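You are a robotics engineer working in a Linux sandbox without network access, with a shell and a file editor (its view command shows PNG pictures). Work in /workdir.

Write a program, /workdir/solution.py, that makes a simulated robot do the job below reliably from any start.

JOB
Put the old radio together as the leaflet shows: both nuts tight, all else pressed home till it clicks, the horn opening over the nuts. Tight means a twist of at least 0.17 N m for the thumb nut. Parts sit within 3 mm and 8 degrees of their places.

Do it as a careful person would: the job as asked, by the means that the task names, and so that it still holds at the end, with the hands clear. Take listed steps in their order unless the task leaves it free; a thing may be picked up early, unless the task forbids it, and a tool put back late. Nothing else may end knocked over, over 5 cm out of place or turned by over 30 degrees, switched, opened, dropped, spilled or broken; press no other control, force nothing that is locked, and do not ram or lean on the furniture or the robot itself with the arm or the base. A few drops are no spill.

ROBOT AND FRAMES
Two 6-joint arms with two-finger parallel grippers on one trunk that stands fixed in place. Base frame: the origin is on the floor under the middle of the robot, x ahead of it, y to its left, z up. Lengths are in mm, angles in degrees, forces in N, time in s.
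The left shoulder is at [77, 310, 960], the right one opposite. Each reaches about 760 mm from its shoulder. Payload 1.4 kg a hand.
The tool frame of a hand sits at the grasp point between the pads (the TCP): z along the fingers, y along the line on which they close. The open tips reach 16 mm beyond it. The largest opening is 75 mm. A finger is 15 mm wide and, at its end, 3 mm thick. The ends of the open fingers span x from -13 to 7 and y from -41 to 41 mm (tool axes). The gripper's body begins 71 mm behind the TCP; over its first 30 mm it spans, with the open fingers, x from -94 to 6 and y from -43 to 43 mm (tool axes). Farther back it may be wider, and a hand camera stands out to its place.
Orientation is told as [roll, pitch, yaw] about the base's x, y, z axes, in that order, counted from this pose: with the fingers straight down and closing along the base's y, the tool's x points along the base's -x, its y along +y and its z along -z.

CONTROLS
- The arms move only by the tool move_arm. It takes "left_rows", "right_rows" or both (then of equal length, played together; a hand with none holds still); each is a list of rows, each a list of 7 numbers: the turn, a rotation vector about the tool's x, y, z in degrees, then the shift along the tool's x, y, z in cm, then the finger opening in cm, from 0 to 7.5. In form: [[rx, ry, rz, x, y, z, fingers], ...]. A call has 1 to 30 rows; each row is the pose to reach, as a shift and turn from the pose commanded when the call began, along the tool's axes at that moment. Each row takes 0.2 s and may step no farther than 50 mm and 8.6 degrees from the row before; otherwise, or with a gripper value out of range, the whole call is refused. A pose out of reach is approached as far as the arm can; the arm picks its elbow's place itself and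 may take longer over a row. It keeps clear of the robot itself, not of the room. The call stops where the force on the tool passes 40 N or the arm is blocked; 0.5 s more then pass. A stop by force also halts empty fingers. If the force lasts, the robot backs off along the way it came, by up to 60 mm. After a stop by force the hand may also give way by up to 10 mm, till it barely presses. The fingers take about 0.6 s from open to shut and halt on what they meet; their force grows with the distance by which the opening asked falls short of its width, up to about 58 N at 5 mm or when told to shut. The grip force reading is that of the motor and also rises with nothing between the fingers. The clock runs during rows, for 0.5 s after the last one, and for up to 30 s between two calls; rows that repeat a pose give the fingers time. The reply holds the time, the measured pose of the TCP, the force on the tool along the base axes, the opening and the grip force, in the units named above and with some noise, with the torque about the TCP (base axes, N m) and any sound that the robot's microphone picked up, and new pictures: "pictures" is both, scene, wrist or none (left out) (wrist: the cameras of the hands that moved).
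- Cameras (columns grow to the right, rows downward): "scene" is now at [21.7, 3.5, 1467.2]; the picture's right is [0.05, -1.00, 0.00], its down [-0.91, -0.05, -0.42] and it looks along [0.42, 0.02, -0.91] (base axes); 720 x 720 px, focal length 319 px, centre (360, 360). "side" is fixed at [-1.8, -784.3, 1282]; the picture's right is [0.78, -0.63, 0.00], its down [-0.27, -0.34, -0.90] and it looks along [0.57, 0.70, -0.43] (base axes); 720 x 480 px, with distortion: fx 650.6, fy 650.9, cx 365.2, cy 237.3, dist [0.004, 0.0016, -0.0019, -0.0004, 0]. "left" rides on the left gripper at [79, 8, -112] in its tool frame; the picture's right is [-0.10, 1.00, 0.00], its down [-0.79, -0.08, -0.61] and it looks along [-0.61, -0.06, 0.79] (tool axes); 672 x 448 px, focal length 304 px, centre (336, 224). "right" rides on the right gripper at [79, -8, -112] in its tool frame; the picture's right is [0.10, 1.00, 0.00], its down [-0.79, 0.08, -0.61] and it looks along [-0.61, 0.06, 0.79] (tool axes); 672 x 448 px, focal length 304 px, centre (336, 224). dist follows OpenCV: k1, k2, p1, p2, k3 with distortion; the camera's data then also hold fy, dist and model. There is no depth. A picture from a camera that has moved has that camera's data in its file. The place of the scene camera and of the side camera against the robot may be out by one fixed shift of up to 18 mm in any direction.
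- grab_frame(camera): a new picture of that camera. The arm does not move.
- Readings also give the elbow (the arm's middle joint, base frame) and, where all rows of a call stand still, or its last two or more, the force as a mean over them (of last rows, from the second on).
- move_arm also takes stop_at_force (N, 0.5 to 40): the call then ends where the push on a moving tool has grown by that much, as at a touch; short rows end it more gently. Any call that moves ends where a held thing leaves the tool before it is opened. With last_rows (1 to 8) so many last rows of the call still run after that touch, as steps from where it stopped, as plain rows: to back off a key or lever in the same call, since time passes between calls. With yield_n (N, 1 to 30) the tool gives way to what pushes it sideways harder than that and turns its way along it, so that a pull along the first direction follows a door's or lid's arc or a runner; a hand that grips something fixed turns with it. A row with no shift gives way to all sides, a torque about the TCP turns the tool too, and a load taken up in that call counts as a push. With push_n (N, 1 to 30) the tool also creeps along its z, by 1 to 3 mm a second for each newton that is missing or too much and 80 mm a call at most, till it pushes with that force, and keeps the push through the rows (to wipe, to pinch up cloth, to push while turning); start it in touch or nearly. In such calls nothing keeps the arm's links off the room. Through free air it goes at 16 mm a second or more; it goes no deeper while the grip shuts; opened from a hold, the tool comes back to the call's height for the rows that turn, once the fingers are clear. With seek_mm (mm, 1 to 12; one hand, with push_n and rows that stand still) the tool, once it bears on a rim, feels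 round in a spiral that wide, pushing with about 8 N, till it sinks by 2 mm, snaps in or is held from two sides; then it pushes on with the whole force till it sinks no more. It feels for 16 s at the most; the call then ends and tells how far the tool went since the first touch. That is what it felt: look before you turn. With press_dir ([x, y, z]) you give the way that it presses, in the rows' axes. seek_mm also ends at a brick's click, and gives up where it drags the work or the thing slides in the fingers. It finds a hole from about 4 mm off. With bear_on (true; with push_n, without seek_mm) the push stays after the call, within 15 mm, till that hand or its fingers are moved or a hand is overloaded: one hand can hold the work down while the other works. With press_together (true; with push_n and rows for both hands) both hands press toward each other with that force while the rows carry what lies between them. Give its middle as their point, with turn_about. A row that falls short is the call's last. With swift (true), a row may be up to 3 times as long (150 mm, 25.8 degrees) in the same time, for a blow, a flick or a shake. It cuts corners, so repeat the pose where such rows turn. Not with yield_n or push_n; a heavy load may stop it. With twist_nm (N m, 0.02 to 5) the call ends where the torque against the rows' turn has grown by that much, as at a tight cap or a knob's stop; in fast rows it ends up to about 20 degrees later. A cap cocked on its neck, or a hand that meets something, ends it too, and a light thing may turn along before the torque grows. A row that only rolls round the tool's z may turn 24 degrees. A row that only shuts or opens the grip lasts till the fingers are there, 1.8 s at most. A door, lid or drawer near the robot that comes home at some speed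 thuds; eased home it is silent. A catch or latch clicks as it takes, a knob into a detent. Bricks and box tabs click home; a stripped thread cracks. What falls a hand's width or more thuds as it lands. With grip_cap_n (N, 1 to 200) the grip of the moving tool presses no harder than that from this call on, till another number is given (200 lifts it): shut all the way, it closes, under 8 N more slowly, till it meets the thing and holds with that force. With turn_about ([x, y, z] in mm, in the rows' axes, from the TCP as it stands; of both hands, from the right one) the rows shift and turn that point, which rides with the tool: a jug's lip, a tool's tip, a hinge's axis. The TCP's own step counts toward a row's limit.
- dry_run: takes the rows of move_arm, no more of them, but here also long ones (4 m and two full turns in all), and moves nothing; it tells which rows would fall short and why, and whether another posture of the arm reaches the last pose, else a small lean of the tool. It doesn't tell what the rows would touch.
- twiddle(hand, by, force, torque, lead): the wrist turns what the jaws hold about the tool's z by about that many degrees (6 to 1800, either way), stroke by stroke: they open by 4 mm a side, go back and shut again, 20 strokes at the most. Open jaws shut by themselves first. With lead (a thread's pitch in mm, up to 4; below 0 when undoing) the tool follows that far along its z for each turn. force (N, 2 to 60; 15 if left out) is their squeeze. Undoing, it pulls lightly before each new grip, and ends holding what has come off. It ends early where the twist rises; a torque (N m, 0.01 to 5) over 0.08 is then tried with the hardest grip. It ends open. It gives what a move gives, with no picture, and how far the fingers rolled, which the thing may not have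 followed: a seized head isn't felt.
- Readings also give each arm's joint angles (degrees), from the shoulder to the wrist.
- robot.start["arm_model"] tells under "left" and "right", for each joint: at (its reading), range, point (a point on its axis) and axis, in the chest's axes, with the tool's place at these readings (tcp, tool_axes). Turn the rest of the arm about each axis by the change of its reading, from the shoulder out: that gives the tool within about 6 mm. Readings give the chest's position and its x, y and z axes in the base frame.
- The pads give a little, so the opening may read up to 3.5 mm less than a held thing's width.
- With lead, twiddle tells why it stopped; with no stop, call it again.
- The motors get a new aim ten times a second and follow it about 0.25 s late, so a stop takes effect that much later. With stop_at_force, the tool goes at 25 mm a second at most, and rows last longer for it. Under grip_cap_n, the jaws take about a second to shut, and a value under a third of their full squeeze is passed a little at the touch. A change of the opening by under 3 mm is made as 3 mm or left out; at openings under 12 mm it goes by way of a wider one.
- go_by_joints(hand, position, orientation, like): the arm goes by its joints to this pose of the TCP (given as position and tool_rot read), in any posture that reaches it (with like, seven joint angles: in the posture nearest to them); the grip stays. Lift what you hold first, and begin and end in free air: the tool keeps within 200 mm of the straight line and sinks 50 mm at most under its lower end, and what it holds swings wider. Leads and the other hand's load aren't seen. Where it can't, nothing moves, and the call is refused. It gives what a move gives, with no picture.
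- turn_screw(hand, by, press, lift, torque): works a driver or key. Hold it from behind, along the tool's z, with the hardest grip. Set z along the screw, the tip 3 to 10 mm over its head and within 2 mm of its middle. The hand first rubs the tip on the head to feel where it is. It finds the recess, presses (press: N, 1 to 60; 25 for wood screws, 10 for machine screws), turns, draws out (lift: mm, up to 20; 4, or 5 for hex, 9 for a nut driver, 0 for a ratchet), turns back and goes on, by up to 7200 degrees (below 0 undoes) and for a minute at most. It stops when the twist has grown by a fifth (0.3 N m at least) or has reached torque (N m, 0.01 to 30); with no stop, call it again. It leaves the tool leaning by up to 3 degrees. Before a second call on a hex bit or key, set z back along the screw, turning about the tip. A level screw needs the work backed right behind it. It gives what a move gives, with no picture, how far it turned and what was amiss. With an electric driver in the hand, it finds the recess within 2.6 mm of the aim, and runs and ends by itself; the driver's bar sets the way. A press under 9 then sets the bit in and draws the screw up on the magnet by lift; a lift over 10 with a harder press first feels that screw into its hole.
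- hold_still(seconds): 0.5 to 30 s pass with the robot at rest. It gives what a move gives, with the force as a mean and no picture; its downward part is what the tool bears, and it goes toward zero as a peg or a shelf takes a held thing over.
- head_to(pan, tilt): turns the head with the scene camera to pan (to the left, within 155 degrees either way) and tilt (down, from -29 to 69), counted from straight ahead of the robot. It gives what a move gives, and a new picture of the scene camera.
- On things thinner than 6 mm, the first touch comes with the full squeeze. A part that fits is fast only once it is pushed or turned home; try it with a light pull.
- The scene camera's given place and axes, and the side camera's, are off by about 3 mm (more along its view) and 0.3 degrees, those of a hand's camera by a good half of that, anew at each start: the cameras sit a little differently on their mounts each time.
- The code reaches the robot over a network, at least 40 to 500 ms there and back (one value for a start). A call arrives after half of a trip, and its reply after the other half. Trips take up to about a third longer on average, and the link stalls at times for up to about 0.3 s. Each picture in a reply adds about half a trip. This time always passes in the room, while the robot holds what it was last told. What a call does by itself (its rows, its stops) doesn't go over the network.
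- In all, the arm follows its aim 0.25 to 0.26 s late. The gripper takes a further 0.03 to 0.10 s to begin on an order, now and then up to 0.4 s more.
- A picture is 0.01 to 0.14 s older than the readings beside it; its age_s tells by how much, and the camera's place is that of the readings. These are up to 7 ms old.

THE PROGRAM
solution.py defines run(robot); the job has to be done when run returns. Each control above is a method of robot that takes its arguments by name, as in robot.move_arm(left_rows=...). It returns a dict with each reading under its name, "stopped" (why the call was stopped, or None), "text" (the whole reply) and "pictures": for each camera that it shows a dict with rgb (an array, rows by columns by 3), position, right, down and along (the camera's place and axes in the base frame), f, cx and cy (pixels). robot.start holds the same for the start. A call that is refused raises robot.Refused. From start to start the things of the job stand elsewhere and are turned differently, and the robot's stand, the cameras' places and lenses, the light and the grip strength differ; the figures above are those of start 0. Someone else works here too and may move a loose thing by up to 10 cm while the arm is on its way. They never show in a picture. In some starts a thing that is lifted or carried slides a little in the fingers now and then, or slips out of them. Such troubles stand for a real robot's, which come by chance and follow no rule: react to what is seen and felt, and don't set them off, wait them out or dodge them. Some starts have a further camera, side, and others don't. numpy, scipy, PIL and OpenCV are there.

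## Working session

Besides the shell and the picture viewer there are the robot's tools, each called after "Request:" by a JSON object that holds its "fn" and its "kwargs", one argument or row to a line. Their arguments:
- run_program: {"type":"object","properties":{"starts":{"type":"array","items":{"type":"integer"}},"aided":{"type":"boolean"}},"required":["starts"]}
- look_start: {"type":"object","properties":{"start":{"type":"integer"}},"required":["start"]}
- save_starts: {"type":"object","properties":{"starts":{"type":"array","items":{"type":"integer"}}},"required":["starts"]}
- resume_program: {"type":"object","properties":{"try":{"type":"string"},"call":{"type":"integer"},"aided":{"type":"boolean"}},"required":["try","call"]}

Start 0 reads:
t: 0.0
left_position: [268.5, 449.2, 980.0]
left_tool_rot: [0.5, -0.1, 0.4]
left_ft_force: [0.1, -0.3, 0.3]
left_wrist_torque: [0.02, 0.0, 0.02]
left_finger_gap: 75.0
left_grasp_force: 0.0
left_joint angles: [-30.4, 4.3, 0.0, 100.1, 75.3, 90.4, -30.1]
left_elbow: [94.0, 320.1, 1222.9]
right_position: [294.4, -156.8, 1013.7]
right_tool_rot: [0.4, 0.0, 0.2]
right_ft_force: [-0.4, 0.0, -0.4]
right_wrist_torque: [0.02, 0.01, -0.03]
right_finger_gap: 75.0
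right_grasp_force: 0.1
right_joint angles: [27.0, 9.2, 0.0, 86.9, 83.6, 89.7, 26.8]
right_elbow: [116.0, -272.1, 1221.0]
chest position: [0.1, 0.0, 960.0]
chest axes: [[1.0, 0.0, 0.0], [0.0, 1.0, 0.0], [0.0, 0.0, 1.0]]
head pan, tilt: [3.0, 65.4]
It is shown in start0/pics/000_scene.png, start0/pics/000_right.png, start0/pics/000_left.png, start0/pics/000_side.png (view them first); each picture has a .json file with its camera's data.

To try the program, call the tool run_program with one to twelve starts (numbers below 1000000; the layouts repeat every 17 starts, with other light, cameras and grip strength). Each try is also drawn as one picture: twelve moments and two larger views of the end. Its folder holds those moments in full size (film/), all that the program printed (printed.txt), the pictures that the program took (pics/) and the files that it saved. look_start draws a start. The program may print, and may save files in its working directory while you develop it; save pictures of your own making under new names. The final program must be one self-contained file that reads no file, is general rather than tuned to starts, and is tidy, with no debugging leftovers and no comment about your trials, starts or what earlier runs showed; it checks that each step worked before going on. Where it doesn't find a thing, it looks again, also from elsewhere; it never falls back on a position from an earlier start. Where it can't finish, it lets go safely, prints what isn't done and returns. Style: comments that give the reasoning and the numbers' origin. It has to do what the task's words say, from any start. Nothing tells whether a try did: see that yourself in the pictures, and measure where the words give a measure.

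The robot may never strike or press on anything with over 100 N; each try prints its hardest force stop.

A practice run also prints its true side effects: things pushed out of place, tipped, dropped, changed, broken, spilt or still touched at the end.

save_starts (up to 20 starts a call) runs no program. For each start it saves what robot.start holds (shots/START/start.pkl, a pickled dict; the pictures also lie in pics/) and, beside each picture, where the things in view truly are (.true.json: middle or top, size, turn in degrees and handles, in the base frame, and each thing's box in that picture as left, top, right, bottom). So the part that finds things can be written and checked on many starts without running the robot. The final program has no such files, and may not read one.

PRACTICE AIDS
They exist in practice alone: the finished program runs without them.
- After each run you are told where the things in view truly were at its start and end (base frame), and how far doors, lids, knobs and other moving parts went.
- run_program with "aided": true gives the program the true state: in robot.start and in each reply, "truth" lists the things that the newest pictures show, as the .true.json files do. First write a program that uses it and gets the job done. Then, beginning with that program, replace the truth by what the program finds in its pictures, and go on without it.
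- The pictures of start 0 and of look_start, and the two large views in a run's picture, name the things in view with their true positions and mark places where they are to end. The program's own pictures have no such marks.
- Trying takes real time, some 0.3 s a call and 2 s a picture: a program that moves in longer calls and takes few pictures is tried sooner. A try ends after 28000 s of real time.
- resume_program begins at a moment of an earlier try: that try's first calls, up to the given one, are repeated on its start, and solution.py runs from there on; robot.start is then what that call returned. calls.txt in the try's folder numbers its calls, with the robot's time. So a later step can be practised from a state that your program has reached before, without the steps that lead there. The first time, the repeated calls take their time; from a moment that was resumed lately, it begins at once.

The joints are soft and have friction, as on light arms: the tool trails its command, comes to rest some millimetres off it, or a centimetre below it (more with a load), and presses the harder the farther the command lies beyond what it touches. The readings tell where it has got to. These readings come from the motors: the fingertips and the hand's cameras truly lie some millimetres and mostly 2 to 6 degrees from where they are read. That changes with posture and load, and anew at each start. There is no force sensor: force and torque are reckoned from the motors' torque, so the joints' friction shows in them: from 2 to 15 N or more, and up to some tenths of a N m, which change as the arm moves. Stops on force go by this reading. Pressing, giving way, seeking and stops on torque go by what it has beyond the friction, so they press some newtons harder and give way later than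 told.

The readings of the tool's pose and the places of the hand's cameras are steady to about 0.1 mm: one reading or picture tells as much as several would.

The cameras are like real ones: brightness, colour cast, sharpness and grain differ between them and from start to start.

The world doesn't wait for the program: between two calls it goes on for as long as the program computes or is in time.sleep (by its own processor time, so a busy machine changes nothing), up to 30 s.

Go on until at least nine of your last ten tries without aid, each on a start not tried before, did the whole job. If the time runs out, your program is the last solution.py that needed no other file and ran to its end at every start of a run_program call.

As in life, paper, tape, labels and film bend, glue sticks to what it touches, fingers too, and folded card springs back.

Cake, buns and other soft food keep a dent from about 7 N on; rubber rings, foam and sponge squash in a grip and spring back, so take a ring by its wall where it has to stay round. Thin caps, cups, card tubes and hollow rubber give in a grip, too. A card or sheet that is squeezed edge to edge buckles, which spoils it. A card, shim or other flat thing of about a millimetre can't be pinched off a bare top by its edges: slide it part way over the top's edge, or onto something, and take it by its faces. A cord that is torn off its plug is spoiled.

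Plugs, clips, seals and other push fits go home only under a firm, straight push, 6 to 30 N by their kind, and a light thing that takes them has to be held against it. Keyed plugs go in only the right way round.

```bash
cd /workdir; ls -laR . | head -50; cat start0/pics/*.json; nproc; free -g; python3 -c "import cv2, scipy, numpy; print(cv2.__version__, scipy.__version__, numpy.__version__)"
```

```text
.:
total 16
drwxr-xr-x  4 agent agent 4096 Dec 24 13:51 .
drwxr-xr-x 22 root  root  4096 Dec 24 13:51 ..
drwxr-xr-x  2 agent agent 4096 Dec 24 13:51 pics
drwxr-xr-x  3 agent agent 4096 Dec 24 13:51 start0

./pics:
total 8
drwxr-xr-x 2 agent agent 4096 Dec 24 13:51 .
drwxr-xr-x 4 agent agent 4096 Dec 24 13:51 ..

./start0:
total 12
drwxr-xr-x 3 agent agent 4096 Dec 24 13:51 .
drwxr-xr-x 4 agent agent 4096 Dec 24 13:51 ..
drwxr-xr-x 2 agent agent 4096 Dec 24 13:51 pics

./start0/pics:
total 2256
drwxr-xr-x 2 agent agent   4096 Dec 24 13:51 .
drwxr-xr-x 3 agent agent   4096 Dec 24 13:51 ..
-rw-r--r-- 1 agent agent    197 Jan  1  1970 000_left.json
-rw-r--r-- 1 agent agent 422135 Jan  1  1970 000_left.png
-rw-r--r-- 1 agent agent    195 Jan  1  1970 000_right.json
-rw-r--r-- 1 agent agent 508988 Jan  1  1970 000_right.png
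-rw-r--r-- 1 agent agent    190 Jan  1  1970 000_scene.json
-rw-r--r-- 1 agent agent 824842 Jan  1  1970 000_scene.png
-rw-r--r-- 1 agent agent    274 Jan  1  1970 000_side.json
-rw-r--r-- 1 agent agent 516604 Jan  1  1970 000_side.png
{"position": [188.1, 455.5, 1093.0], "right": [0.0923, 0.9957, 0.0102], "down": [0.7857, -0.0791, 0.6136], "along": [0.6117, -0.0486, -0.7895], "f": 304.4, "cx": 336.0, "cy": 224.0, "age_s": 0.046}{"position": [215.0, -166.6, 1126.3], "right": [-0.0998, 0.995, 0.008], "down": [0.7858, 0.0738, 0.6141], "along": [0.6104, 0.0675, -0.7892], "f": 304.4, "cx": 336.0, "cy": 224.0, "age_s": 0.054}{"position": [21.7, 3.5, 1467.2], "right": [0.0529, -0.9986, 0.0], "down": [-0.9076, -0.048, -0.417], "along": [0.4164, 0.022, -0.9089], "f": 319.1, "cx": 360.0, "cy": 360.0, "age_s": 0.035}{"position": [-1.8, -784.3, 1282.0], "right": [0.7794, -0.6266, 0.0], "down": [-0.2706, -0.3366, -0.9019], "along": [0.5651, 0.7029, -0.4319], "f": 650.6, "cx": 365.2, "cy": 237.3, "fy": 650.9, "dist": [0.004, 0.0016, -0.0019, -0.0004, 0], "model": "radial", "age_s": 0.038}2
               total        used        free      shared  buff/cache   available
Mem:               3           0           3           0           0           3
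Swap:              0           0           0
4.12.0 1.16.1 2.3.5
```

View /workdir/start0/pics/000_scene.png

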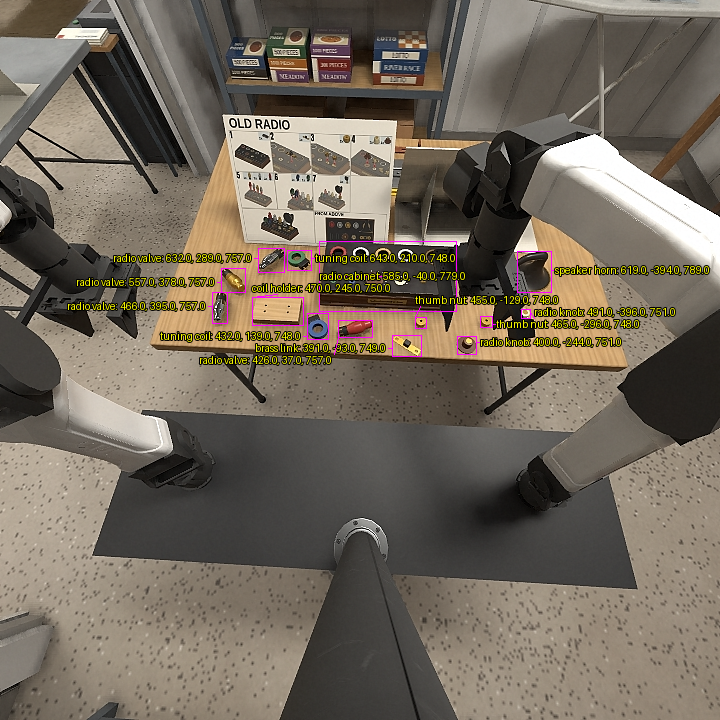

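View /workdir/start0/pics/000_right.png

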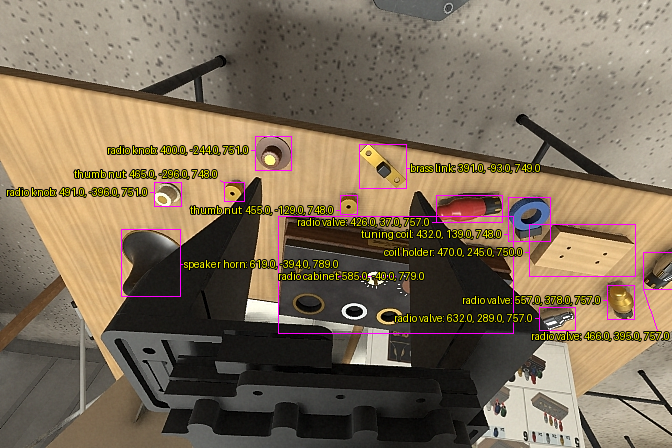

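View /workdir/start0/pics/000_left.png

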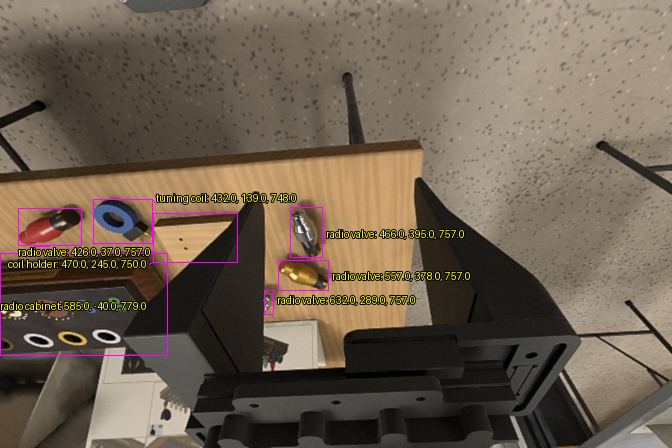

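View /workdir/start0/pics/000_side.png

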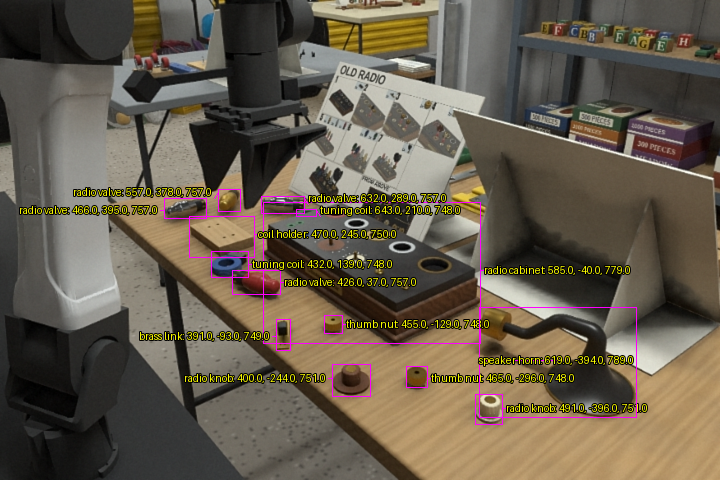

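Request:
{"fn": "save_starts", "kwargs": {
  "starts": [0,1,2,3,4,5,6,7,8,9,10,11,12,13,14,15,16]
}}

```text
shots/0: start.pkl, pics/000_scene.true.json, pics/000_right.true.json, pics/000_left.true.json, pics/000_side.true.json
shots/1: start.pkl, pics/000_scene.true.json, pics/000_right.true.json, pics/000_left.true.json, pics/000_side.true.json
shots/2: start.pkl, pics/000_scene.true.json, pics/000_right.true.json, pics/000_left.true.json, pics/000_side.true.json
shots/3: start.pkl, pics/000_scene.true.json, pics/000_right.true.json, pics/000_left.true.json, pics/000_side.true.json
shots/4: start.pkl, pics/000_scene.true.json, pics/000_right.true.json, pics/000_left.true.json, pics/000_side.true.json
shots/5: start.pkl, pics/000_scene.true.json, pics/000_right.true.json, pics/000_left.true.json, pics/000_side.true.json
shots/6: start.pkl, pics/000_scene.true.json, pics/000_right.true.json, pics/000_left.true.json, pics/000_side.true.json
shots/7: start.pkl, pics/000_scene.true.json, pics/000_right.true.json, pics/000_left.true.json, pics/000_side.true.json
shots/8: start.pkl, pics/000_scene.true.json, pics/000_right.true.json, pics/000_left.true.json, pics/000_side.true.json
shots/9: start.pkl, pics/000_scene.true.json, pics/000_right.true.json, pics/000_left.true.json, pics/000_side.true.json
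shots/10: start.pkl, pics/000_scene.true.json, pics/000_right.true.json, pics/000_left.true.json, pics/000_side.true.json
shots/11: start.pkl, pics/000_scene.true.json, pics/000_right.true.json, pics/000_left.true.json, pics/000_side.true.json
shots/12: start.pkl, pics/000_scene.true.json, pics/000_right.true.json, pics/000_left.true.json, pics/000_side.true.json
shots/13: start.pkl, pics/000_scene.true.json, pics/000_right.true.json, pics/000_left.true.json, pics/000_side.true.json
shots/14: start.pkl, pics/000_scene.true.json, pics/000_right.true.json, pics/000_left.true.json, pics/000_side.true.json
shots/15: start.pkl, pics/000_scene.true.json, pics/000_right.true.json, pics/000_left.true.json, pics/000_side.true.json
shots/16: start.pkl, pics/000_scene.true.json, pics/000_right.true.json, pics/000_left.true.json, pics/000_side.true.json
```

```bash
cd /workdir; ls -R shots/0; cat shots/0/pics/000_scene.true.json; echo; python3 -c "
import pickle
s=pickle.load(open('shots/0/start.pkl','rb'))
for k,v in s.items():
    if k=='pictures':
        for c,p in v.items(): print(c,{a:(b if a!='rgb' else b.shape) for a,b in p.items()})
    else: print(k,':',v)
"; pip list 2>/dev/null
```

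```text
shots/0:
pics
start.pkl

shots/0/pics:
000_left.json
000_left.png
000_left.true.json
000_right.json
000_right.png
000_right.true.json
000_scene.json
000_scene.png
000_scene.true.json
000_side.json
000_side.png
000_side.true.json
{"time_s": 0.0, "things": [{"name": "radio cabinet", "centre": [585.0, -40.0, 779.0], "size": [358.0, 178.0, 78.0], "yaw": -90.0, "tilt": 0, "foot_top_z": [740.0, 817.0], "box": [319, 241, 456, 311]}, {"name": "brass link", "centre": [391.0, -93.0, 749.0], "size": [76.0, 18.0, 18.0], "yaw": -123.0, "tilt": 0, "foot_top_z": [740.0, 758.0], "box": [392, 335, 421, 356]}, {"name": "thumb nut", "centre": [465.0, -296.0, 748.0], "size": [25.0, 25.0, 17.0], "yaw": -105.0, "tilt": 0, "foot_top_z": [740.0, 757.0], "box": [480, 316, 492, 327]}, {"name": "thumb nut", "centre": [455.0, -129.0, 748.0], "size": [25.0, 25.0, 17.0], "yaw": 172.0, "tilt": 0, "foot_top_z": [740.0, 757.0], "box": [415, 317, 426, 328]}, {"name": "radio knob", "centre": [400.0, -244.0, 751.0], "size": [48.0, 48.0, 23.0], "yaw": 43.0, "tilt": 0, "foot_top_z": [740.0, 763.0], "box": [457, 336, 476, 354]}, {"name": "radio knob", "centre": [491.0, -396.0, 751.0], "size": [32.0, 32.0, 23.0], "yaw": 81.0, "tilt": 0, "foot_top_z": [740.0, 763.0], "box": [521, 309, 530, 318]}, {"name": "radio valve", "centre": [426.0, 37.0, 757.0], "size": [33.0, 33.0, 87.0], "yaw": 109.0, "tilt": 85, "foot_top_z": [736.0, 777.0], "box": [338, 320, 372, 337]}, {"name": "radio valve", "centre": [632.0, 289.0, 757.0], "size": [33.0, 33.0, 87.0], "yaw": -32.0, "tilt": 85, "foot_top_z": [736.0, 777.0], "box": [258, 248, 284, 272]}, {"name": "radio valve", "centre": [557.0, 378.0, 757.0], "size": [33.0, 33.0, 87.0], "yaw": 47.0, "tilt": 85, "foot_top_z": [736.0, 777.0], "box": [221, 268, 245, 292]}, {"name":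 "radio valve", "centre": [466.0, 395.0, 757.0], "size": [33.0, 33.0, 87.0], "yaw": 8.0, "tilt": 85, "foot_top_z": [736.0, 777.0], "box": [212, 292, 227, 323]}, {"name": "tuning coil", "centre": [643.0, 210.0, 748.0], "size": [16.0, 51.0, 76.0], "yaw": 50.0, "tilt": 91, "foot_top_z": [739.0, 757.0], "box": [287, 250, 311, 270]}, {"name": "tuning coil", "centre": [432.0, 139.0, 748.0], "size": [16.0, 51.0, 76.0], "yaw": -152.0, "tilt": 91, "foot_top_z": [739.0, 757.0], "box": [307, 313, 328, 339]}, {"name": "speaker horn", "centre": [619.0, -394.0, 789.0], "size": [110.0, 98.0, 202.0], "yaw": 13.0, "tilt": 90, "foot_top_z": [740.0, 838.0], "box": [517, 251, 551, 292]}, {"name": "coil holder", "centre": [470.0, 245.0, 750.0], "size": [120.0, 70.0, 20.0], "yaw": -90.0, "tilt": 0, "foot_top_z": [740.0, 760.0], "box": [252, 297, 303, 325]}]}
stopped : None
text : t: 0.0
left_position: [268.5, 449.2, 980.0]
left_tool_rot: [0.5, -0.1, 0.4]
left_ft_force: [0.1, -0.3, 0.3]
left_wrist_torque: [0.02, 0.0, 0.02]
left_finger_gap: 75.0
left_grasp_force: 0.0
left_joint angles: [-30.4, 4.3, 0.0, 100.1, 75.3, 90.4, -30.1]
left_elbow: [94.0, 320.1, 1222.9]
right_position: [294.4, -156.8, 1013.7]
right_tool_rot: [0.4, 0.0, 0.2]
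right_ft_force: [-0.4, 0.0, -0.4]
right_wrist_torque: [0.02, 0.01, -0.03]
right_finger_gap: 75.0
right_grasp_force: 0.1
right_joint angles: [27.0, 9.2, 0.0, 86.9, 83.6, 89.7, 26.8]
right_elbow: [116.0, -272.1, 1221.0]
chest position: [0.1, 0.0, 960.0]
chest axes: [[1.0, 0.0, 0.0], [0.0, 1.0, 0.0], [0.0, 0.0, 1.0]]
head pan, tilt: [3.0, 65.4]
t : 0.0
left_position : [268.5, 449.2, 980.0]
left_tool_rot : [0.5, -0.1, 0.4]
left_ft_force : [0.1, -0.3, 0.3]
left_wrist_torque : [0.02, 0.0, 0.02]
left_finger_gap : 75.0
left_grasp_force : 0.0
left_joint angles : [-30.4, 4.3, 0.0, 100.1, 75.3, 90.4, -30.1]
left_elbow : [94.0, 320.1, 1222.9]
right_position : [294.4, -156.8, 1013.7]
right_tool_rot : [0.4, 0.0, 0.2]
right_ft_force : [-0.4, 0.0, -0.4]
right_wrist_torque : [0.02, 0.01, -0.03]
right_finger_gap : 75.0
right_grasp_force : 0.1
right_joint angles : [27.0, 9.2, 0.0, 86.9, 83.6, 89.7, 26.8]
right_elbow : [116.0, -272.1, 1221.0]
chest position : [0.1, 0.0, 960.0]
chest axes : [[1.0, 0.0, 0.0], [0.0, 1.0, 0.0], [0.0, 0.0, 1.0]]
head pan, tilt : [3.0, 65.4]
scene {'position': array([  21.7,    3.5, 1467.2]), 'right': array([ 0.0529, -0.9986,  0.    ]), 'down': array([-0.9076, -0.048 , -0.417 ]), 'along': array([ 0.4164,  0.022 , -0.9089]), 'f': 319.1, 'cx': 360.0, 'cy': 360.0, 'age_s': 0.035, 'rgb': (720, 720, 3)}
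right {'position': array([ 215. , -166.6, 1126.3]), 'right': array([-0.0998,  0.995 ,  0.008 ]), 'down': array([0.7858, 0.0738, 0.6141]), 'along': array([ 0.6104,  0.0675, -0.7892]), 'f': 304.4, 'cx': 336.0, 'cy': 224.0, 'age_s': 0.054, 'rgb': (448, 672, 3)}
left {'position': array([ 188.1,  455.5, 1093. ]), 'right': array([0.0923, 0.9957, 0.0102]), 'down': array([ 0.7857, -0.0791,  0.6136]), 'along': array([ 0.6117, -0.0486, -0.7895]), 'f': 304.4, 'cx': 336.0, 'cy': 224.0, 'age_s': 0.046, 'rgb': (448, 672, 3)}
side {'position': array([  -1.8, -784.3, 1282. ]), 'right': array([ 0.7794, -0.6266,  0.    ]), 'down': array([-0.2706, -0.3366, -0.9019]), 'along': array([ 0.5651,  0.7029, -0.4319]), 'f': 650.6, 'cx': 365.2, 'cy': 237.3, 'fy': 650.9, 'dist': array([ 0.004 ,  0.0016, -0.0019, -0.0004,  0.    ]), 'model': 'radial', 'age_s': 0.038, 'rgb': (480, 720, 3)}
arm_model : {'left': {'at': [-30.43, 4.29, 0.0, 100.11, 75.28, 90.38, -30.07], 'range': [[-148.0, 173.0], [-88.0, 118.0], [0.0, 0.0], [2.0, 175.0], [-88.0, 88.0], [2.0, 178.0], [-118.0, 118.0]], 'point': [[60.0, 300.0, -40.9], [77.3, 310.1, 0.0], [77.3, 310.1, 0.0], [94.3, 320.1, 263.3], [311.8, 447.9, 260.4], [346.2, 468.1, 186.7], [312.2, 448.4, 151.1]], 'axis': [[0.0, 0.0, -1.0], [-0.5064, 0.8623, 0.0], [0.0, 0.0, 0.0], [-0.5064, 0.8623, 0.0], [-0.5064, 0.8623, 0.0], [0.8623, 0.5064, 0.0056], [-0.0015, -0.0085, 1.0]], 'slides': [False, False, False, False, False, False, False], 'tcp': [268.4, 449.2, 20.1], 'tool_axes': [[-1.0, -0.0063, -0.0015], [-0.0063, 0.9999, 0.0085], [0.0015, 0.0085, -1.0]]}, 'right': {'at': [27.04, 9.23, 0.0, 86.92, 83.64, 89.66, 26.84], 'range': [[-148.0, 173.0], [-88.0, 118.0], [0.0, 0.0], [2.0, 175.0], [-88.0, 88.0], [2.0, 178.0], [-118.0, 118.0]], 'point': [[60.0, -300.0, -40.9], [77.8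, -290.9, 0.0], [77.8, -290.9, 0.0], [115.5, -271.6, 260.6], [338.2, -158.0, 294.0], [373.6, -139.9, 220.1], [338.5, -157.6, 184.7]], 'axis': [[0.0, 0.0, 1.0], [-0.4547, 0.8907, 0.0], [0.0, 0.0, 0.0], [-0.4547, 0.8907, 0.0], [-0.4547, 0.8907, 0.0], [-0.8907, -0.4547, -0.0036], [0.0006, 0.0069, -1.0]], 'slides': [False, False, False, False, False, False, False], 'tcp': [294.5, -156.9, 53.7], 'tool_axes': [[-1.0, -0.0035, -0.0006], [-0.0035, 1.0, 0.0069], [0.0006, 0.0069, -1.0]]}}
```

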